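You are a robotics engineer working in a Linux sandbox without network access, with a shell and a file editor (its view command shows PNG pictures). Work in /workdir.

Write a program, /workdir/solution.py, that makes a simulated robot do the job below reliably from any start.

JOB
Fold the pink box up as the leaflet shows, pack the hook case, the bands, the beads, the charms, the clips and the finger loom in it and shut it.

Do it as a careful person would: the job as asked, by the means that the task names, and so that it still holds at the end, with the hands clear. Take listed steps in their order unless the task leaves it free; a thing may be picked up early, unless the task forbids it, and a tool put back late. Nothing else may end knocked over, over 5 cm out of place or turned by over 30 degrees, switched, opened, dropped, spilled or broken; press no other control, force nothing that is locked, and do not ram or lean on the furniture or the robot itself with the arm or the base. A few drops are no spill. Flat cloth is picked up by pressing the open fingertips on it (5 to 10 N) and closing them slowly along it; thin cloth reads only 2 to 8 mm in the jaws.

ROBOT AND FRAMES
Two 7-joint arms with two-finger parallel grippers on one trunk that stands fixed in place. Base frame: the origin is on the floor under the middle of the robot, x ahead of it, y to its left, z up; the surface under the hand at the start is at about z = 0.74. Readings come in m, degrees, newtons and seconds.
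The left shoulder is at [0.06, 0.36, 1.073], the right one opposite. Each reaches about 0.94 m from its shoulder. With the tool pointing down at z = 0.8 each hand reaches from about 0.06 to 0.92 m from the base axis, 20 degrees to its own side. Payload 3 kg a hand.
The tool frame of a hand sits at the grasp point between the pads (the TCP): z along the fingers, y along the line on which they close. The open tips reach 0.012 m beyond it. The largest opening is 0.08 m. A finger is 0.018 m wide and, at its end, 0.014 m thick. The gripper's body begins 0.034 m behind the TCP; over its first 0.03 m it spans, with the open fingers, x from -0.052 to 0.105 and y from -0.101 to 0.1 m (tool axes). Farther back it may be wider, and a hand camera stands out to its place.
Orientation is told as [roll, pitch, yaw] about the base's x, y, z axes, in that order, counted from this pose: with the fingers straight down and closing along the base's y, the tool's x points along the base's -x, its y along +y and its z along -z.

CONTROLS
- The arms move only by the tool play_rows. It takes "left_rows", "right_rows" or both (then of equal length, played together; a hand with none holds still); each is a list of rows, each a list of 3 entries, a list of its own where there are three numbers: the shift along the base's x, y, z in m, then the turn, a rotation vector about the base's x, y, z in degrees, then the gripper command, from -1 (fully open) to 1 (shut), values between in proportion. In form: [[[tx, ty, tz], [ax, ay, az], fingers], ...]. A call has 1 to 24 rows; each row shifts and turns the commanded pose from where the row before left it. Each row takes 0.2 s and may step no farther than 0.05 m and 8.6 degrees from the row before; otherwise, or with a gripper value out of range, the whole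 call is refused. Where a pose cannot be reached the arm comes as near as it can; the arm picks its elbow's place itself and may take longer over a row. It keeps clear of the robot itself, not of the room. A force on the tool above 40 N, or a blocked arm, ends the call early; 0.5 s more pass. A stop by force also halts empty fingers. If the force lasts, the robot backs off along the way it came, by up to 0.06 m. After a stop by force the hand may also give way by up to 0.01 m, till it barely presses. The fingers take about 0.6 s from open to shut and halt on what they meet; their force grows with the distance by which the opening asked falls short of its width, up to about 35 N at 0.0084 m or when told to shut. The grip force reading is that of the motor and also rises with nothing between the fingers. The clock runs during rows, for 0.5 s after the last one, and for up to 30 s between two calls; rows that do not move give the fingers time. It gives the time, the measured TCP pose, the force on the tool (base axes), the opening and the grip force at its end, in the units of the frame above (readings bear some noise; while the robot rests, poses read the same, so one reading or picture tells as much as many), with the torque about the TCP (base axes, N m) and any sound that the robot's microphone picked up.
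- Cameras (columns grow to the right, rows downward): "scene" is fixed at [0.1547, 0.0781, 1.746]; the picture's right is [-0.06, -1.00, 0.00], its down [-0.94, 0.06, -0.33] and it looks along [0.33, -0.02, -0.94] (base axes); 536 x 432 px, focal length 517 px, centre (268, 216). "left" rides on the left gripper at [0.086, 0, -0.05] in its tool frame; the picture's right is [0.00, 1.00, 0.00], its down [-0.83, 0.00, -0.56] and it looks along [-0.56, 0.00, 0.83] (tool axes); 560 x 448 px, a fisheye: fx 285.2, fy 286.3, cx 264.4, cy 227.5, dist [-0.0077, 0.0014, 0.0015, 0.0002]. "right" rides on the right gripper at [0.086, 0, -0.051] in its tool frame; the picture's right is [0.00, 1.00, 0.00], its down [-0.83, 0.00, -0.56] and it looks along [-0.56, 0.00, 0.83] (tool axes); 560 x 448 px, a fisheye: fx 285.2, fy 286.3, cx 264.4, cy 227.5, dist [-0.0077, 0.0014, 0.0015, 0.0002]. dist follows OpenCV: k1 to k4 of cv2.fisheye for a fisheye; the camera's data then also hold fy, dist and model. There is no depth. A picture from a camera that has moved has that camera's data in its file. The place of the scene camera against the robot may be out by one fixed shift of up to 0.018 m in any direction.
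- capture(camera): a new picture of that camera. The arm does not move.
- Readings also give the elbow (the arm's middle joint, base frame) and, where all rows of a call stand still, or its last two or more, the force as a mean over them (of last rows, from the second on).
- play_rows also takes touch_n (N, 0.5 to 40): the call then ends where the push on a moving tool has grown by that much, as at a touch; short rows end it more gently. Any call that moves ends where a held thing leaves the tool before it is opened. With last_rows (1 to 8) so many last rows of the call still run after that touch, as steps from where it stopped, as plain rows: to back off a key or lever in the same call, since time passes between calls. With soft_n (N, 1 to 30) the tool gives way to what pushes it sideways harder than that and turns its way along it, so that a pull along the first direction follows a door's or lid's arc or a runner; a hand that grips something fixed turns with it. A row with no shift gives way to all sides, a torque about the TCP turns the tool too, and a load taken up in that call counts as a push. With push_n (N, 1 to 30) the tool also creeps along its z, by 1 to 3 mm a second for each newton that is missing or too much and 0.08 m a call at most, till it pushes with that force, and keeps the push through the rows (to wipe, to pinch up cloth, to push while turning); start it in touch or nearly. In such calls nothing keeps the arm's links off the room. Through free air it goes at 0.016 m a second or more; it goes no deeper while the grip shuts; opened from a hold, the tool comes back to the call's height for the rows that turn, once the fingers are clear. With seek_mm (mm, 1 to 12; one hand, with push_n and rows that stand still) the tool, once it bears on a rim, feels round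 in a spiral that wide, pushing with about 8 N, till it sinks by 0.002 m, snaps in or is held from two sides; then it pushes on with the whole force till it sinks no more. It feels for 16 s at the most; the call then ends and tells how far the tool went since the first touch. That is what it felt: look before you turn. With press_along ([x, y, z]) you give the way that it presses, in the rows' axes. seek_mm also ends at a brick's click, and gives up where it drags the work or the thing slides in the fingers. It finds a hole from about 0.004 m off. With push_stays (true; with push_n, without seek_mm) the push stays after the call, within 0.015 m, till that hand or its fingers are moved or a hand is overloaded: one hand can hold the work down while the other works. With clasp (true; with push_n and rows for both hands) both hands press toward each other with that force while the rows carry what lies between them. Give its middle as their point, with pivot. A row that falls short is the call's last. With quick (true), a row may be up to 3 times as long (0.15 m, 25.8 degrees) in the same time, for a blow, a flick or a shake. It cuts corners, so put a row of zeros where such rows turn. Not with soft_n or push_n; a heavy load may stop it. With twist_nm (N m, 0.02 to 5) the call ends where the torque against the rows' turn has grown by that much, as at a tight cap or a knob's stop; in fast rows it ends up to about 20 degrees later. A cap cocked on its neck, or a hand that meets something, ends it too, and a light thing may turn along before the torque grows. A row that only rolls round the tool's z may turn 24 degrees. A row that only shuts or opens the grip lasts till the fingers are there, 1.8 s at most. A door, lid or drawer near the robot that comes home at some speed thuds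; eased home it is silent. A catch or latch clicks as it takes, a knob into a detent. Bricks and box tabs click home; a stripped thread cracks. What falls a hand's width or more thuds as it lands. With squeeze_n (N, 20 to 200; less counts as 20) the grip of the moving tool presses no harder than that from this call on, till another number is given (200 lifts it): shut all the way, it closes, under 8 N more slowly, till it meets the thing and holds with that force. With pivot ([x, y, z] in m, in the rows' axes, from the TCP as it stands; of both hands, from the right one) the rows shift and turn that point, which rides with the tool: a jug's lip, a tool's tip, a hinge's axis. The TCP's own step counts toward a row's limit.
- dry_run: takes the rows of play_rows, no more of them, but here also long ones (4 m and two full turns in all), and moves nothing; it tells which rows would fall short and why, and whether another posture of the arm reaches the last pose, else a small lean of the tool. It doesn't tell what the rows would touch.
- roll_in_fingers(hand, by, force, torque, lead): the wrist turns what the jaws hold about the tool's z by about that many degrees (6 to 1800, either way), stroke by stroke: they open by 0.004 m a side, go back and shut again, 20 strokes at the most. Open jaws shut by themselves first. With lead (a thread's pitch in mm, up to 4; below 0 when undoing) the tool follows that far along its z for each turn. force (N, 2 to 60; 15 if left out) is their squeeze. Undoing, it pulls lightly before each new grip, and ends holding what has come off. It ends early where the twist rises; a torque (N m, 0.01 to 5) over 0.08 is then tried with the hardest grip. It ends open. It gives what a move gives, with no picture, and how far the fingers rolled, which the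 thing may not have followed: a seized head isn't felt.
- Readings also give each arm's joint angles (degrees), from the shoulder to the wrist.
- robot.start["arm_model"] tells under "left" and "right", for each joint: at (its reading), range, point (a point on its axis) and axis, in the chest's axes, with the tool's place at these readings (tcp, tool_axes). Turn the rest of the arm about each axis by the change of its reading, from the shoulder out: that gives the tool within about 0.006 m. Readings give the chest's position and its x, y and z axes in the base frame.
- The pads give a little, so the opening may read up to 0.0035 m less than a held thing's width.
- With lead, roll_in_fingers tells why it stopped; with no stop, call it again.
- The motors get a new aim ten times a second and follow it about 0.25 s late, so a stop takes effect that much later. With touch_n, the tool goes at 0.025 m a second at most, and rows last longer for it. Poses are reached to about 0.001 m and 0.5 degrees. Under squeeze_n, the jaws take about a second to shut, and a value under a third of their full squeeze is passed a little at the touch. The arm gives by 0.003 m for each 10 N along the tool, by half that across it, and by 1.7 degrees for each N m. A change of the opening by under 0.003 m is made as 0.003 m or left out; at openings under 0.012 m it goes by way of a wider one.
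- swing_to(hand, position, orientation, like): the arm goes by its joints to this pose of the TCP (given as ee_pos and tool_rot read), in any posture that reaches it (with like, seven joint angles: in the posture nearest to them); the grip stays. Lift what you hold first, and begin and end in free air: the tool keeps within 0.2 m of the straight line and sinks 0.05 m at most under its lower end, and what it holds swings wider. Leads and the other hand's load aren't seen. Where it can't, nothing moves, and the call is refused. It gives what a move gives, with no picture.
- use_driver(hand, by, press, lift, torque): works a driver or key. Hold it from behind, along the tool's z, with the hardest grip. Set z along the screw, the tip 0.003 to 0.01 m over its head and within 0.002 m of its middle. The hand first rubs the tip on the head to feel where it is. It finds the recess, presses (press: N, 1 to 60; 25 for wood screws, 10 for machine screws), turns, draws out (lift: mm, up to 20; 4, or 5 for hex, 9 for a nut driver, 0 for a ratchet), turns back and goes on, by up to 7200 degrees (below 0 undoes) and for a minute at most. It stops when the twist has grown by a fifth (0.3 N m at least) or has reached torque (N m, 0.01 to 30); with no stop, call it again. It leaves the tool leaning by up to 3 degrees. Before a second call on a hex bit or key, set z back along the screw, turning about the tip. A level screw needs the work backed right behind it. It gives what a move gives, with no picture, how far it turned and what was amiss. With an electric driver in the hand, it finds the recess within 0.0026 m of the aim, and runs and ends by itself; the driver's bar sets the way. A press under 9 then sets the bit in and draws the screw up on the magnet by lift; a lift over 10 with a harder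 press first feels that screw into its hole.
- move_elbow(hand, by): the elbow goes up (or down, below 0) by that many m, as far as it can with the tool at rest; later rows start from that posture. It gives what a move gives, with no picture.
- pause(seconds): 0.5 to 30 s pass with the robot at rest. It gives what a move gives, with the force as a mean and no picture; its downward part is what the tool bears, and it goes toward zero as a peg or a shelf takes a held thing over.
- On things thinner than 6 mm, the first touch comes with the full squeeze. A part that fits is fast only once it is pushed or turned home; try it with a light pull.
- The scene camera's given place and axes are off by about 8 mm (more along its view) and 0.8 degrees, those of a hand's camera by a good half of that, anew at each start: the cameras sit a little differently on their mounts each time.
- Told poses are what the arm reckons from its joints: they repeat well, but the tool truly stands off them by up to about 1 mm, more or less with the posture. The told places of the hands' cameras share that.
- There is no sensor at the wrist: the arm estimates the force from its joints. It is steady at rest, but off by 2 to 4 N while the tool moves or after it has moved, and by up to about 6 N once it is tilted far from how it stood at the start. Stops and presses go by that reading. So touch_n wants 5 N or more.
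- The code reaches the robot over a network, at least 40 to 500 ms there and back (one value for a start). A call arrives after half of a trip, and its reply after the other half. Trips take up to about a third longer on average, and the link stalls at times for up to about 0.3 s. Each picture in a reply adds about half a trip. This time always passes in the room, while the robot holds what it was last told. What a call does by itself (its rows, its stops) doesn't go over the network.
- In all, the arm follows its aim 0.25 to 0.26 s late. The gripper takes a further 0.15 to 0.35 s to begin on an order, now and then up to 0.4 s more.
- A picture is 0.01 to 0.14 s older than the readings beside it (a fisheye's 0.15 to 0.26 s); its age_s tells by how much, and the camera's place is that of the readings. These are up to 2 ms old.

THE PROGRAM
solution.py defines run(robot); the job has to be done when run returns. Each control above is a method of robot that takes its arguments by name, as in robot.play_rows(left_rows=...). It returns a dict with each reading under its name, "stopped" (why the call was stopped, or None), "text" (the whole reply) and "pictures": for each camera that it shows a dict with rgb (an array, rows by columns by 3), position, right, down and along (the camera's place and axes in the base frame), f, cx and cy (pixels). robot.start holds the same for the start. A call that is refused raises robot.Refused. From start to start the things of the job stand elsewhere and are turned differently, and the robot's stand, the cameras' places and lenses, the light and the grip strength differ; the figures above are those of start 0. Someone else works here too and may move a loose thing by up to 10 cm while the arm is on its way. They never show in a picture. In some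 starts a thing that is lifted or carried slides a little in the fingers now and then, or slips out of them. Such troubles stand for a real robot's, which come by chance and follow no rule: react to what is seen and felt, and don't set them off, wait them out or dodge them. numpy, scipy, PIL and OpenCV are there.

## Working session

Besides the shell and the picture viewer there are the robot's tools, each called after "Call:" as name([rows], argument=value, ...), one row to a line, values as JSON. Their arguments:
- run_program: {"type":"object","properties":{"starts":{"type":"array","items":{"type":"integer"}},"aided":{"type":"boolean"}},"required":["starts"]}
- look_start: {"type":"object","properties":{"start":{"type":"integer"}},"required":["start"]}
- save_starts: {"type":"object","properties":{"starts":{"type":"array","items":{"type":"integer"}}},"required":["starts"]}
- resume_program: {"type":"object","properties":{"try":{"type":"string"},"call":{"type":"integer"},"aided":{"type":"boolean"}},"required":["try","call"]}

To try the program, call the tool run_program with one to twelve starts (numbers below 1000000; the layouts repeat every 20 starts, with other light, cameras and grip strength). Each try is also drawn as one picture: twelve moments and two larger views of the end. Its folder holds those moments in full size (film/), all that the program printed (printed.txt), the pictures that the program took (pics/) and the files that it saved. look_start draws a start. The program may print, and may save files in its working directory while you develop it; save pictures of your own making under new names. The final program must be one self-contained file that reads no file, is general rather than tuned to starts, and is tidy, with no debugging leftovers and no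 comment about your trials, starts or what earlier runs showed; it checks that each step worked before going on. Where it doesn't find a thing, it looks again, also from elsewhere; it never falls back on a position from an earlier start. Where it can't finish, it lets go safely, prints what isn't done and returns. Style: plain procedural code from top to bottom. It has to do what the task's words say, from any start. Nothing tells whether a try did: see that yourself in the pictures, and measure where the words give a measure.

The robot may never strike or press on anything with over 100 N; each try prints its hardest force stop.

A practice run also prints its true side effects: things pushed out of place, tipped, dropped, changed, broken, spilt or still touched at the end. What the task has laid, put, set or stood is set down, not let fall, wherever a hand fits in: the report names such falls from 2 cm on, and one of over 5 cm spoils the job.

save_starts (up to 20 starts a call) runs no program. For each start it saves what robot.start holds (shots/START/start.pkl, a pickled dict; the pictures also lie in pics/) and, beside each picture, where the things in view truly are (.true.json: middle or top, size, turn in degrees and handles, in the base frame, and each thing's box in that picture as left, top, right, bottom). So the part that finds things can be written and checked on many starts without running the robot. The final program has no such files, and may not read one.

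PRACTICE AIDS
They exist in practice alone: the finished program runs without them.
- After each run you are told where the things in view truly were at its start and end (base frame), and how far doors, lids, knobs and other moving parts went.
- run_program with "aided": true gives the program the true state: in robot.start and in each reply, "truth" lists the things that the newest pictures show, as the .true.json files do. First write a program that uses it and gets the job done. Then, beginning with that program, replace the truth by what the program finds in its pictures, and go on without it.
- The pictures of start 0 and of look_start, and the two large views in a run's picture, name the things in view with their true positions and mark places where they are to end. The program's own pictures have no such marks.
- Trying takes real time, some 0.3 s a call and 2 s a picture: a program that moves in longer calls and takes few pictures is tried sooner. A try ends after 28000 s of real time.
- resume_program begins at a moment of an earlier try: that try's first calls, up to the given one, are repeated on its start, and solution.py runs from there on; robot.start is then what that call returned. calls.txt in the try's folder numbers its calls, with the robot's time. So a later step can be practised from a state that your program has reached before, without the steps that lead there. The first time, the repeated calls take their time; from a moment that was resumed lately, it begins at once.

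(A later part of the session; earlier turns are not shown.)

```bash
cd /workdir; ls; ls src dev runs | head -150; wc -l src/*; cat dev/mk.sh
```

```text
dev
pics
runs
shots
solution.py
src
start0
view
dev:
arm.py
jo.py
l.sh
last.sh
lib0.py
mk.sh
mont.py
pack.py
post.py
sheet.py
top.py
util.py
v.py

runs:
002_start1
003_start2
004_start0
005_start0
006_start0
007_start0
008_start0
009_start0
010_start0
011_start0
012_start0
013_start0
014_start0
015_start0
016_start0
017_start0
018_start0
019_start0
020_start0
021_start0
022_start0
023_start0
023_start16
023_start9
024_start0
025_start0
026_start0
026_start9
027_start0
027_start9
028_start0
029_start0
030_start0
031_start0
032_start0
033_start0
034_start0
035_start0
036_start0
037_start0
038_start0
039_start0
040_start0
041_start0
042_start0
043_start0
044_start0
044_start9
045_start0
046_start0
047_start0
048_start0
049_start0
050_start0
051_start0
052_start0
053_start0
054_start0
055_start0
056_start0
057_start0
058_start0
059_start0
060_start0
061_start0
062_start0
063_start0
063_start11
063_start17
063_start3
063_start6
063_start7

src:
a_core.py
b_see.py
c_fold.py
e_pack.py
f_shut.py
g_main.py
y_dev.py
  198 src/a_core.py
  464 src/b_see.py
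  274 src/c_fold.py
  202 src/e_pack.py
  130 src/f_shut.py
   23 src/g_main.py
   61 src/y_dev.py
 1352 total
#!/bin/bash
# mk.sh [statefile] [last step] ; extra code on stdin
cd /workdir; cat src/[a-x]_*.py src/y_dev.py > solution.py
if [ -n "$1" ] && [ "$1" != - ]; then echo "RESUME=json.loads('''$(cat runs/$1.json)''')" >> solution.py; python3 -c "import json;print('resume at call',json.load(open('runs/$1.json'))['call'])"; fi
[ -n "$2" ] && echo "LAST=$2" >> solution.py
[ -n "$3" ] && cat "$3" >> solution.py
python3 -m py_compile solution.py; rm -rf __pycache__
```

```bash
cd /workdir; cat src/a_core.py src/b_see.py
```

```text
import re

import numpy as np
import cv2
from scipy.optimize import least_squares
from scipy.spatial.transform import Rotation

TABLE = 740.0
TIP = 12.0
DOWN = np.diag([-1.0, 1.0, -1.0])
ELBOW_OUT = [-65, 55, 88, 140, -65, 70, 60]
S = {}


class Trouble(Exception):
    """A step could not be done."""


# ---------------------------------------------------------------- moving

def Rx(a):
    return Rotation.from_euler('x', a, degrees=True).as_matrix()


def Ry(a):
    return Rotation.from_euler('y', a, degrees=True).as_matrix()


def Rz(a):
    return Rotation.from_euler('z', a, degrees=True).as_matrix()


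def sin(a):
    return np.sin(np.radians(a))


def cos(a):
    return np.cos(np.radians(a))


def set_frame(x, y, yaw, mirror):
    """Work in the box's frame: mm, x away from the robot, y toward the lid, z up from the table."""
    S['origin'] = np.array([x, y, TABLE])
    S['yaw'], S['mirror'] = yaw, mirror
    S['flip'] = np.diag([1.0, mirror, 1.0])
    S['axes'] = Rz(yaw) @ S['flip']
    S['arm'] = {'lid': 'left', 'front': 'right'} if mirror > 0 else {'lid': 'right', 'front': 'left'}


def to_world(p):
    return S['origin'] + np.asarray(p, float) @ S['axes'].T


def to_box(p):
    return (np.asarray(p, float) - S['origin']) @ S['axes']


def measured(arm):
    """The fingertips' middle and the tool's axes, in the base frame."""
    axes = Rotation.from_euler('xyz', S['last'][arm + '_tool_rot'], degrees=True).as_matrix() @ DOWN
    return np.array(S['last'][arm + '_ee_pos']) * 1000 + TIP * axes[:, 2], axes


def where(hand):
    """A hand's pose in the box's frame: fingertips, turn from straight down, opening asked."""
    arm = S['arm'][hand]
    tip, axes = measured(arm)
    return to_box(tip), S['axes'].T @ axes @ S['flip'] @ DOWN, S['aim'][arm][2]


def force(hand):
    return np.array(S['last'][S['arm'][hand] + '_wrist_force']) @ S['axes']


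def opening(hand):
    return S['last'][S['arm'][hand] + '_finger_gap'] * 1000


def resync(arm):
    tip, axes = measured(arm)
    S['aim'][arm] = (tip - TIP * axes[:, 2], axes, S['aim'][arm][2])


def begin(robot):
    S['robot'], S['last'] = robot, robot.start
    S.update(mount={'left': np.zeros(6), 'right': np.zeros(6)}, angles={}, things={}, packed=[], heard='')
    S['aim'] = {arm: (None, None, robot.start[arm + '_finger_gap'] * 1000) for arm in ('left', 'right')}
    for arm in S['aim']:
        resync(arm)


def move(step=40.0, turn=8.0, options=None, carrying=False, **paths):
    """Take each named hand through its poses (tip, turn, opening). Returns why it stopped, or None."""
    arms = {hand: S['arm'][hand] for hand in paths}
    rows, leg_of_row = {arm: [] for arm in arms.values()}, []
    for leg, poses in enumerate(zip(*paths.values())):
        legs, count = {}, 1
        for arm, (tip, tilt, gap) in zip(arms.values(), poses):
            axes = S['axes'] @ tilt @ DOWN @ S['flip']
            tcp = to_world(tip) - TIP * axes[:, 2]
            shift = tcp - S['aim'][arm][0]
            spin = Rotation.from_matrix(axes @ S['aim'][arm][1].T).as_rotvec(degrees=True)
            count = max(count, int(np.ceil(max(np.linalg.norm(shift) / step, np.linalg.norm(spin) / turn))))
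            legs[arm] = shift, spin, float(np.clip(1 - gap / 40, -1, 1))
            S['aim'][arm] = tcp, axes, gap
        for arm, (shift, spin, fingers) in legs.items():
            rows[arm] += [[(shift / count / 1000).tolist(), (spin / count).tolist(), fingers]] * count
        leg_of_row += [leg] * count
    for first in range(0, len(leg_of_row), 24):
        S['last'] = S['robot'].play_rows(**{arm + '_rows': r[first:first + 24] for arm, r in rows.items()},
                                         **(options or {}))
        S['heard'] += S['last'].get('heard') or ''
        trace(paths)  #DEV
        stop = S['last']['stopped'] or ('out of reach' if 'out of reach' in S['last']['text'] else None)
        if stop:
            for arm in S['aim'] if 'force' in stop else rows:
                resync(arm)
            if 'left the tool' in stop and not carrying:
                row = re.search(r'stopped in row (\d+)', S['last']['text'])
                done = leg_of_row[min(first + (int(row[1]) - 1 if row else 0), len(leg_of_row) - 1)]
                return move(step, turn, options, **{hand: path[done:] for hand, path in paths.items()})
            if 'passed its limit' in stop:
                raise Trouble('a hand ran into something')
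            return stop
    return None


def wait(seconds):
    S['last'] = S['robot'].pause(seconds=seconds)
    trace([])  #DEV


def shifted(pose, by):
    return np.add(pose[0], by), pose[1], pose[2]


def raised(pose, z):
    return np.array([pose[0][0], pose[0][1], z]), pose[1], pose[2]


def aimed(hand):
    """The pose last asked of a hand, in the box's frame."""
    tcp, axes, gap = S['aim'][S['arm'][hand]]
    return to_box(tcp + TIP * axes[:, 2]), S['axes'].T @ axes @ S['flip'] @ DOWN, gap


def rest_pose(hand):
    return np.array([-20.0, 350 if hand == 'lid' else -290, 160]), np.eye(3), 60


def other(hand):
    return 'front' if hand == 'lid' else 'lid'


def grip(hand, gap, options=None):
    """Open or shut the jaws where they are, and wait for them."""
    return move(options=options, **{hand: [(*aimed(hand)[:2], gap)]})


def travel(z=85, carrying=False, **goals):
    """Up, across and gently down again, so as to pass over the box and the things."""
    paths = {}
    for hand, goal in goals.items():
        now = aimed(hand)
        top = max(z, goal[0][2])
        paths[hand] = [raised(now, max(z, now[0][2])), raised(goal, top)]
        paths[hand] += [raised(goal, min(top, goal[0][2] + h)) for h in (40, 20)]
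    stop = move(turn=8.4, carrying=carrying, **paths)
    for hand in goals:
        if np.linalg.norm(where(hand)[0] - aimed(hand)[0]) > 3.5:
            resync(S['arm'][hand])
    if not stop and any(goal[0][2] < z for goal in goals.values()):
        stop = move(step=7, **{hand: [goal] for hand, goal in goals.items()})
    return stop


def elbows_out():
    """Take a posture in which the forearms come in from the sides and so never cross."""
    for arm, side in (('left', 1), ('right', -1)):
        S['last'] = S['robot'].swing_to(hand=arm, position=[0.5, side * 0.2, 0.98], orientation=[0, 0, 0], like=ELBOW_OUT)
        trace([])  #DEV
        resync(arm)


def retire(*hands):
    goals = {hand: rest_pose(hand) for hand in hands if np.linalg.norm(aimed(hand)[0] - rest_pose(hand)[0]) > 20}
    if goals:
        travel(**goals)


def hold_down(hand, x, y, tilt, newtons=26, gap=70):
    """Pin the card to the table with both fingertips, until the hand is moved again."""
    pose = np.array([x, y, 3 + 9 * np.sqrt(1 - tilt[2, 2] ** 2)]), tilt, gap
    travel(**{hand: shifted(pose, [0, 0, 7])})
    free = force(hand)[2]
    move(step=2, **{hand: [shifted(pose, [0, 0, -6])]})
    more = np.clip((newtons - force(hand)[2] + free) / 2.6, 0, 8)
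    move(step=3, **{hand: [shifted(pose, [0, 0, -6 - more])]})


# ---------------------------------------------------------------- seeing the box

def both_sides(name, parent, hinge, way, outline):
    """A panel on the far side of the blank and its mirror image on the near side."""
    return {side + name: (parent if parent in ('base', 'lid') else side + parent, (sign * hinge[0], hinge[1]),
                          (sign * way[0], way[1]), [(sign * x, y) for x, y in outline][::sign])
            for side, sign in (('far ', 1), ('near ', -1))}


def symmetric(half):
    return half + [(-x, y) for x, y in half[::-1]]


# name: parent, a point of its crease, the way out from the crease, outline (anticlockwise, flat, mm)
PANELS = {
    'base': (None, None, None, symmetric([(81.4, -71.6), (81.4, 71.6)])),
    **both_sides('side', 'base', (81.4, 0), (1, 0), [(81.4, -68.4), (128.5, -68.4), (128.5, 68.4), (81.4, 68.4)]),
    **both_sides('front ear', 'side', (0, -68.4), (0, -1),
                 [(84.8, -68.4), (84.8, -129.1), (116.4, -129.1), (126.6, -108.8), (126.6, -68.4)]),
    **both_sides('back ear', 'side', (0, 68.4), (0, 1),
                 [(126.6, 68.4), (126.6, 101.7), (116.4, 122), (84.8, 122), (84.8, 68.4)]),
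    'front wall': ('base', (0, -71.6), (0, -1), symmetric([(81.4, -118.8), (81.4, -71.6)])),
    'wall top': ('front wall', (0, -118.8), (0, -1), symmetric([(78.6, -125.7), (78.6, -118.8)])),
    'inner wall': ('wall top', (0, -125.7), (0, -1),
                   symmetric([(27, -171.3), (29, -174.3), (60, -174.3), (62, -171.3), (75.8, -171.3), (78.7, -125.7)])),
    'back wall': ('base', (0, 71.6), (0, 1), symmetric([(81.4, 71.6), (81.4, 118.4)])),
    'lid': ('back wall', (0, 118.4), (0, 1), symmetric([(78.4, 118.4), (78.4, 251.6)])),
    **both_sides('wing', 'lid', (77.2, 0), (1, 0),
                 [(77.2, 123.4), (92, 130), (104.3, 144.7), (115.8, 166.7), (115.8, 229.2), (77.2, 244.6)]),
    'flap': ('lid', (0, 251.6), (0, 1), symmetric([(72.3, 251.6), (60.5, 289.7)])),
}


def rim_points(outline):
    """Points every few mm round a panel, and the ways out from it there."""
    points, ways = [], []
    for a, b in zip(np.array(outline, float), np.roll(outline, -1, 0)):
        length = np.linalg.norm(b - a)
        for part in np.linspace(0, 1, int(length / 4) + 2)[1:-1]:
            points.append([*(a + part * (b - a)), 1.5])
            ways.append([(b[1] - a[1]) / length, (a[0] - b[0]) / length, 0])
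    return np.array(points), np.array(ways)


RIMS = {name: rim_points(panel[3]) for name, panel in PANELS.items()}


def photograph(arm):
    return prepare(S['robot'].capture(camera=arm)['pictures'][arm], arm)


def prepare(picture, arm):
    rgb = cv2.GaussianBlur(np.float32(picture['rgb']), (0, 0), 0.7)
    rows, columns = np.mgrid[:rgb.shape[0], :rgb.shape[1]]
    u, v = (columns - picture['cx']) / picture['f'], (rows - picture['cy']) / picture['fy']
    clear = (np.hypot(u, v) < 1.02) & (v < 0.52) & ((v < 0.24) | (np.abs(u) < 0.25))
    return dict(arm=arm, rgb=rgb, pink=rgb @ np.float32([1, -2, 1]), bright=rgb.sum(2) + 30, clear=np.float32(clear),
                place=np.array(picture['position']) * 1000,
                axes=np.array([picture[k] for k in ('right', 'down', 'along')]), dist=picture['dist'],
                focal=np.array([picture['f'], picture['fy']]), centre=np.array([picture['cx'], picture['cy']]))


def camera_pose(view):
    """The camera's place and axes, with what is known of how it sits on its mount."""
    mount = S['mount'][view['arm']]
    return view['place'] + mount[:3] @ view['axes'], Rotation.from_rotvec(mount[3:], degrees=True).as_matrix() @ view['axes']


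def project(view, points):
    place, axes = camera_pose(view)
    rays = (points - place) @ axes.T
    across = np.linalg.norm(rays[..., :2], axis=-1) + 1e-9
    angle = np.arctan2(across, rays[..., 2])
    bent = angle * (1 + sum(k * angle ** (2 * i + 2) for i, k in enumerate(view['dist'])))
    return view['centre'] + view['focal'] * rays[..., :2] * (bent / across)[..., None]


def sample(image, pixels):
    """An image's values at a rows-by-columns array of pixel positions."""
    return cv2.remap(np.float32(image), np.float32(pixels), None, cv2.INTER_LINEAR)


def in_view(view, pixels):
    return sample(view['clear'], pixels) > 0.99


def placings(pose, angles):
    """For each panel, the turn and shift that take its flat outline to where it is in the room."""
    placed = {'base': (Rz(pose[2]) @ S['flip'], np.array([pose[0], pose[1], TABLE]))}
    for name, (parent, hinge, way, _) in list(PANELS.items())[1:]:
        fold = Rotation.from_rotvec(np.array([way[1], -way[0], 0]) * float(angles.get(name, 0)), degrees=True).as_matrix()
        turn, shift = placed[parent]
        placed[name] = turn @ fold, shift + turn @ (np.eye(3) - fold) @ [*hinge, 1.5]
    return placed


def rim_in_room(view, placed, names=PANELS):
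    """The rims of these panels on the faces turned to the camera, with the ways out from them and along them."""
    rims = []
    for name in names:
        turn, shift = placed[name]
        points, out = RIMS[name][0] @ turn.T + shift, RIMS[name][1] @ turn.T
        points += 1.5 * np.sign((view['place'] - points) @ turn[:, 2])[:, None] * turn[:, 2]
        rims.append([points, out, np.cross(turn[:, 2], out)])
    return np.concatenate(rims, axis=1)


def silhouette(view, placed):
    mask = np.zeros(view['pink'].shape, np.uint8)
    for name in PANELS:
        cv2.fillConvexPoly(mask, cv2.convexHull(np.int32(project(view, rim_in_room(view, placed, [name])[0]) * 8)), 1, shift=3)
    return cv2.morphologyEx(mask, cv2.MORPH_CLOSE, np.ones((7, 7)))


def rim_in_picture(view, rim):
    """The rim's pixels, its outward normals there, and how many pixels a mm of the panel covers along them."""
    pixels = project(view, rim[0])
    out, along = project(view, rim[0] + rim[1]) - pixels, project(view, rim[0] + rim[2]) - pixels
    normals = along[:, ::-1] * [1, -1] / (np.linalg.norm(along, axis=1, keepdims=True) + 1e-9)
    scale = np.sum(out * normals, 1)
    return pixels, normals * np.sign(scale)[:, None], np.abs(scale)


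def find_steps(view, pixels, normals, reach):
    """Along each normal, the place within reach where pink ends, and whether there is one."""
    offsets = np.arange(-reach - 3, reach + 3.1, 0.5)
    line = pixels[:, None] + offsets[:, None] * normals[:, None]
    profile, bright = sample(view['pink'], line), sample(view['bright'], line)
    fall = profile[:, :-4] - profile[:, 4:]
    best = 4 + np.argmax((fall * (1 - 0.5 * (offsets[2:-2] / (reach + 1)) ** 2))[:, 4:-4], 1)
    at = np.arange(len(pixels))
    weights = np.maximum(np.stack([fall[at, best + k] for k in range(-3, 4)], 1) - 0.4 * fall[at, best][:, None], 1e-6)
    middle = offsets[best + 2] + 0.5 * (weights @ np.arange(-3, 4)) / weights.sum(1)
    inside, outside = profile[at, best - 3], profile[at, best + 7]
    good = (inside > 0.05 * bright[at, best - 3]) & (outside < 0.5 * inside) & in_view(view, line).all(1)
    return pixels + middle[:, None] * normals, good


def fit_box(views, pose, angles, free=(), reaches=(8, 4, 2), calibrate=False):
    """Fit the box's pose, the free angles and, if asked, the cameras' mounts to the box's outline in the pictures.

    Returns the pose, the angles and the share of the outline in view that was found where they put it."""
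    def unpack(x):
        if calibrate:
            S['mount'] = {'left': x[-12:-6], 'right': x[-6:]}
        return placings(x[:3], {**angles, **dict(zip(free, x[3:]))})

    def misses(x):
        placed = unpack(x)
        parts = [np.sum((project(view, rim_in_room(view, placed)[0][good]) - found[good]) * normals[good], 1)
                 for view, (found, good, normals, _) in zip(views, marks)]
        return np.concatenate(parts + [(x - guess) / spread])

    guess = np.array([*pose, *(angles[name] for name in free), *([0] * 12 if calibrate else [])], float)
    spread = np.array([100, 100, 50] + [10] * len(free) + ([4, 4, 4, 0.5, 0.5, 0.5] * 2 if calibrate else []))
< truncated 50 characters >eft'], S['mount']['right']]) if calibrate else guess
    for reach in reaches:
        placed, marks = unpack(x), []
        for view in views:
            pixels, normals, scale = rim_in_picture(view, rim_in_room(view, placed))
            found, good = find_steps(view, pixels, normals, reach)
            beyond = (pixels + 2.5 * normals)[:, None]
            usable = (scale > 0.25) & (in_view(view, beyond) & (sample(silhouette(view, placed), beyond) < 0.1))[:, 0]
            marks.append((found, good & usable, normals, usable))
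        x = least_squares(misses, x, loss='cauchy', f_scale=reach / 4, max_nfev=8, ftol=1e-4).x
    close = np.sum(np.abs(misses(x)[:-len(x)]) < 1.5)
    S['dbg'] = marks, misses(x)[:-len(x)]  #DEV
    return x[:3], {**angles, **dict(zip(free, x[3:]))}, close / max(sum(mark[3].sum() for mark in marks), 30)


def borne_by(name):
    """A panel and all that hang on it."""
    return [name] + [each for child, panel in PANELS.items() if panel[0] == name for each in borne_by(child)]


def search_angle(views, pose, angles, name, choices, names=None):
    """The angle of a panel at which its rim lies best along the borders of pink, cut edges included."""
    scores = []
    for angle in choices:
        placed, score = placings(pose, {**angles, name: angle}), 0
        for view in views:
            pixels, normals, scale = rim_in_picture(view, rim_in_room(view, placed, names or [name]))
            line = pixels[:, None] + np.array([-1.8, 1.3])[:, None] * normals[:, None]
            inside, outside = sample(view['pink'], line).T
            fall = (inside - outside) / np.maximum(inside, 0.1 * sample(view['bright'], line)[:, 0])
            score += np.sum(np.clip(fall, 0, 0.7) * in_view(view, line).all(1) * np.minimum(scale * 3, 1))
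        scores.append(score)
    S['scores'] = scores  #DEV
    return float(choices[np.argmax(scores)])


GRID = 2.0
PLAN = np.stack([*np.meshgrid(np.arange(100, 950, GRID), np.arange(-750, 750, GRID), indexing='ij')], -1)


def from_above(views, z, plan=PLAN):
    """The pictures laid out on a level plane, each spot taken from the camera that sees it most steeply."""
    points = np.dstack([plan, np.full(plan.shape[:2], TABLE + z)])
    rgb, steepest = np.zeros(points.shape, np.float32), np.zeros(plan.shape[:2])
    for view in views:
        pixels = project(view, points)
        steep = in_view(view, pixels) * (view['place'][2] - TABLE) / np.linalg.norm(points - view['place'], axis=2)
        better = steep > steepest
        rgb[better], steepest[better] = sample(view['rgb'], pixels)[better], steep[better]
    return rgb


def is_pink(rgb):
    red, green, blue = np.moveaxis(rgb, -1, 0)
    return (red + blue - 2 * green > 0.065 * (red + green + blue + 30)) & (red > 0.95 * blue) & (red > 1.1 * green)


def guess_box(views, angles, yaws):
    """The box's rough pose, from the largest pink patch on the table."""
    pink = cv2.morphologyEx(np.uint8(is_pink(from_above(views, 3))), cv2.MORPH_OPEN, np.ones((5, 5)))
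    count, labels, stats, _ = cv2.connectedComponentsWithStats(cv2.morphologyEx(pink, cv2.MORPH_CLOSE, np.ones((7, 7))))
    if count < 2:
        return None
    patch = np.pad(np.float32(labels == 1 + np.argmax(stats[1:, 4]))[::2, ::2], 80)
    best = (0, None)
    for yaw in yaws:
        stencil = np.zeros((161, 161), np.float32)
        for name, (turn, shift) in placings([0, 0, yaw], angles).items():
            corners = (RIMS[name][0] @ turn.T + shift)[:, 1::-1] / (2 * GRID) + 80
            cv2.fillConvexPoly(stencil, cv2.convexHull(np.int32(np.round(corners))), 1)
        _, overlap, _, (column, row) = cv2.minMaxLoc(cv2.matchTemplate(patch, stencil, cv2.TM_CCORR))
        if overlap / stencil.sum() > best[0]:
            best = overlap / stencil.sum(), np.array([*(PLAN[0, 0] + np.array([row, column]) * 2 * GRID), yaw])
    return best[1]


# ---------------------------------------------------------------- seeing the table and the things

def step_map(views, contrast):
    """How much the colour changes along x at each spot of the table, by that measure. Also tells where it was seen."""
    total, count = np.zeros(PLAN.shape[:2]), np.zeros(PLAN.shape[:2])
    for view in views:
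        rgb = from_above([view], 0)
        near, far = rgb[:-4] + 10, rgb[4:] + 10
        seen = (near[..., 0] > 10) & (far[..., 0] > 10) & ~is_pink(near) & ~is_pink(far)
        seen &= np.linalg.norm(PLAN[2:-2] - view['place'][:2], axis=2) < 1.7 * (view['place'][2] - TABLE)
        total[2:-2] += seen * contrast(np.log(far / near))
        count[2:-2] += seen
    return np.float32(total / np.maximum(count, 1)), np.float32(count > 0)


def sheared(image, yaw):
    """A map of the table with lines of that yaw made level; rows tell where they cross y = 0."""
    x = PLAN[..., 0] - np.tan(np.radians(yaw)) * PLAN[..., 1]
    return sample(image, (np.dstack([PLAN[..., 1], x]) - PLAN[0, 0, ::-1]) / GRID)


def find_leaflet(views, beyond):
    """The two ends of the leaflet's foot: a straight border, farther than that x, with white behind it."""
    steps, _ = step_map(views, lambda change: np.clip(change[..., :2].mean(-1) / 0.25, -0.5, 1))
    best = (0.3, None)
    for yaw in range(-30, 31):
        along = cv2.blur(sheared(steps, yaw), (int(420 * cos(yaw) / GRID), 1), borderType=cv2.BORDER_CONSTANT)
        x = PLAN[..., 0] - np.tan(np.radians(yaw)) * PLAN[..., 1]
        at = np.unravel_index(np.argmax(along * (x > beyond)), x.shape)
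        if along[at] > best[0]:
            best = along[at], [x[at], PLAN[at][1]] + np.outer([-210, 210], [-sin(yaw), cos(yaw)])
    S['q'] = best[0]  #DEV
    return best[1]


def find_table_edge(views, before):
    """The table's front edge: the last long straight border short of that x. Returns its x at y = 0 and its slope."""
    steps, seen = step_map(views, lambda change: np.clip(np.abs(change).max(-1) / 0.15, 0, 1))
    steps, seen = steps * (np.abs(PLAN[..., 1]) < 500), seen * (np.abs(PLAN[..., 1]) < 500)
    yaws, rows = np.arange(-12, 12.1, 0.5), np.sum(PLAN[:, 0, 0] < before)
    shares = np.array([sheared(steps, yaw).sum(1) / np.maximum(sheared(seen, yaw).sum(1), 200) for yaw in yaws])[:, :rows]
    last = np.nonzero(shares.max(0) > 0.8 * shares.max())[0][-1]
    shares[:, :max(last - 5, 0)] = 0
    turn, row = np.unravel_index(np.argmax(shares), shares.shape)
    S['q'] = shares.max()  #DEV
    return PLAN[row, 0, 0], -np.tan(np.radians(yaws[turn]))


def disc(radius, *heights):
    return np.array([[radius * cos(a), radius * sin(a), z] for a in range(0, 360, 10) for z in heights])


def block(length, width, *heights):
    return np.array([[x * length / 2, y * width / 2, z] for x in (-1, 1) for y in (-1, 1) for z in heights])


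# hue: the range of its colour in degrees; shape: the coloured part; grip: the width between the jaws
THINGS = {
    'hook case': dict(hue=(196, 235), shape=block(100, 20, 0, 17), grip=20, length=100),
    'finger loom': dict(hue=(80, 145), shape=np.vstack([block(52, 26, 0, 7), block(28, 4, 23)]), grip=26, length=52),
    'clips': dict(hue=(155, 196), shape=disc(16, 17), grip=36, length=36),
    'bands': dict(hue=(80, 145), shape=disc(21.5, 14, 21), grip=43, length=43),
    'beads': dict(hue=(10, 38), shape=disc(21.5, 14, 21), grip=43, length=43),
    'charms': dict(hue=(250, 305), shape=disc(21.5, 14, 21), grip=43, length=43),
}
COMPASS = disc(1, 0)[:, :2]


def onto_plane(view, pixels, z):
    place, axes = camera_pose(view)
    flat = (pixels - view['centre']) / view['focal']
    bent = angle = np.linalg.norm(flat, axis=-1, keepdims=True) + 1e-9
    for _ in range(3):
        angle = bent / (1 + sum(k * angle ** (2 * i + 2) for i, k in enumerate(view['dist'])))
    rays = np.concatenate([flat / bent * np.sin(angle), np.cos(angle)], -1) @ axes
    return place[:2] + rays[..., :2] * (TABLE + z - place[2]) / np.minimum(rays[..., 2:], -1e-3)


def fit_thing(view, shape, outline, floor):
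    """The pose at which a shape has that outline in the picture, and by how many mm it is off."""
    place, top = camera_pose(view)[0], floor + shape[:, 2].max()
    points = onto_plane(view, outline, top)
    extent = (points @ COMPASS.T).max(0)

    def misses(x):
        body = shape @ Rz(x[2]).T + [x[0], x[1], TABLE + floor] - place
        shadow = place[:2] + body[:, :2] * (TABLE + top - place[2]) / body[:, 2:]
        return np.append((shadow @ COMPASS.T).max(0) + x[3] - extent, 2 * x[3])

    middle, (a, b), yaw = cv2.minAreaRect(np.float32(points))
    fit = least_squares(misses, [*middle, yaw + 90 * (b > a), 0], max_nfev=10)
    return fit.x[:3], np.sqrt(np.mean(fit.fun ** 2))


def coloured(view, name, least):
    hue, strength, value = cv2.split(cv2.cvtColor(view['rgb'], cv2.COLOR_RGB2HSV))
    low, high = THINGS[name]['hue']
    return np.uint8((hue > low) & (hue < high) & (strength > least) & (value > 25))


def find_thing(views, name, floor=0.0):
    """A thing's x, y and yaw, from the picture that shows it best, or None."""
    thing, best = THINGS[name], (np.inf, None)
    for view in views:
        for least in (0.2, 0.3, 0.45):
            mask = cv2.morphologyEx(coloured(view, name, least), cv2.MORPH_CLOSE, np.ones((3, 3)))
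            for outline in cv2.findContours(mask, cv2.RETR_EXTERNAL, cv2.CHAIN_APPROX_SIMPLE)[0]:
                outline = np.float32(cv2.convexHull(outline))
                if cv2.contourArea(outline) < 80 or not in_view(view, outline + [[-3, -3], [3, 3], [3, -3], [-3, 3]]).all():
                    continue
                size = max(cv2.minAreaRect(np.float32(onto_plane(view, outline[:, 0], floor + 17)))[1])
                if abs(size / thing['length'] - 1) < 0.3:
                    pose, error = fit_thing(view, thing['shape'], outline[:, 0], floor)
                    distance = np.linalg.norm([*pose[:2], TABLE] - view['place'])
                    if error < 1.2 + distance / 400 and on_table(pose) and distance < 550:
                        best = min(best, ((error + 0.5) * distance, tuple(pose)))
                        S.setdefault('all', []).append((name, pose, error, distance))  #DEV
    return None if best[1] is None else np.array(best[1])


def on_table(spot, margin=0.0):
    return S['edge'][0] + S['edge'][1] * spot[1] + margin < spot[0] < 900 and abs(spot[1]) < 680


def clutter_map(views):
    """For each spot of the table, the share of its surroundings that is not plain."""
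    busy, seen = np.zeros(PLAN.shape[:2], np.float32), np.zeros(PLAN.shape[:2], np.uint8)
    for view in views:
        light = np.log(from_above([view], 0).sum(2) + 30)
        near = np.linalg.norm(PLAN - view['place'][:2], axis=2) < 1.3 * (view['place'][2] - TABLE)
        inside = cv2.erode(np.uint8((light > 3.5) & near), np.ones((5, 5)))
        busy = np.maximum(busy, inside * (cv2.morphologyEx(light, cv2.MORPH_GRADIENT, np.ones((3, 3))) > 0.22))
        seen |= inside
    return cv2.blur(np.float32(np.maximum(busy, 1 - seen)), (55, 55))


# ---------------------------------------------------------------- looking

SWINGS = {'side': np.arange(0, 121, 2), 'ear': np.arange(-20, 125, 2), 'wall': np.arange(0, 95, 2),
          'top': np.arange(0, 95, 3), 'wing': np.arange(0, 131, 2), 'flap': np.arange(0, 121, 2)}


def over(x, y, z, turn):
    return np.array([x, y, z], float), Rz(turn), 80


def pictures(**goals):
    travel(**goals)
    return [photograph(S['arm'][hand]) for hand in goals]


def locate(views, moved=()):
    """Bring the box's pose, and the angles of the panels that were moved, up to date. Tells whether that worked."""
    pose = S['pose']
    for _ in range(2):
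        pose, angles, _ = fit_box(views, pose, S['angles'], reaches=(12, 6, 3))
        for name in moved:
            riders = ['front wall', 'inner wall'] if name == 'front wall' else ['inner wall'] if name == 'wall top' else [name]
            angles[name] = search_angle(views, pose, angles, name, SWINGS[name.split()[-1]], riders)
        pose, angles, share = fit_box(views, pose, angles, moved, (5, 2))
        seen(pose, angles, share, moved)  #DEV
        if share > 0.7:
            S['pose'], S['angles'] = pose, angles
            set_frame(*pose, S['mirror'])
            return True
        pose = guess_box(views, S['angles'], S['pose'][2] + np.arange(-45, 46, 3))
        if pose is None:
            break
    return False


def note_things(views):
    for name in THINGS:
        found = None if name in S['packed'] else find_thing(views, name)
        if found is not None:
            S['things'][name] = found


def look(*moved):
    """Look at the box from both ends, if need be from elsewhere too."""
    for x, z in ((0, 190), (-50, 250), (-100, 210)):
        views = pictures(front=over(x, -150, z, 90), lid=over(x, 200, z, -90))
        if locate(views, moved):
            note_things(views)
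            return views
    raise Trouble('the box cannot be made out')


def search_for(name):
    """Look for a thing near where it was, then all over the table."""
    spots = [(x, y) for x in (470, 380, 560) for y in (400, -370, 130, -130)]
    if name in S['things']:
        last = S['things'][name][:2]
        spots = [last + [-40, 60], last + [-90, -60]] + sorted(spots, key=lambda spot: np.linalg.norm(last - spot))
    for x, y in spots:
        x, y, _ = to_box([np.clip(x, 330, S['leaflet'][:, 0].min() - 40), y, 0])
        hand = 'lid' if y > 0 else 'front'
        retire(other(hand))
        found = find_thing(pictures(**{hand: over(x, y, 210, 0)}), name)
        if found is not None:
            S['things'][name] = found
            return
    raise Trouble(f'the {name} cannot be found')


def survey():
    """Find the blank, the leaflet, the table's edge and the things, and how the cameras sit on their mounts."""
    set_frame(420, 0, 0, 1)
    elbows_out()
    views = []
    for x, y, z, turn in ((0, 170, 230, 0), (0, 200, 250, 90), (-20, 420, 250, 90), (50, 420, 230, 0), (-30, 170, 270, 45)):
        views += pictures(lid=over(x, y, z, -turn), front=over(x, -y, z, turn))
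        pose = guess_box(views, {}, range(-180, 180, 3)) if len(views) >= 8 else None
        if pose is not None:
            pose, _, share = fit_box(views, pose, {}, reaches=(14, 8, 4, 2), calibrate=True)
            if share > 0.7:
                break
    else:
        raise Trouble('the blank cannot be found')
    S['pose'] = np.array([*pose[:2], (pose[2] + 90) % 180 - 90])
    S['leaflet'], S['edge'] = find_leaflet(views, pose[0] + 80), find_table_edge(views, pose[0])
    if S['leaflet'] is None:
        raise Trouble('the leaflet cannot be found')
    S['clutter'] = clutter_map(views)
    mirror = 1 if cos(pose[2]) > 0 else -1
    S['place'] = np.array([min(max(S['edge'][0] + 150, 430), S['leaflet'][:, 0].min() - 190), -35 * mirror, 0])
    set_frame(*S['place'], mirror)
    note_things(views)
    for name in THINGS:
        if name not in S['things']:
            search_for(name)
```

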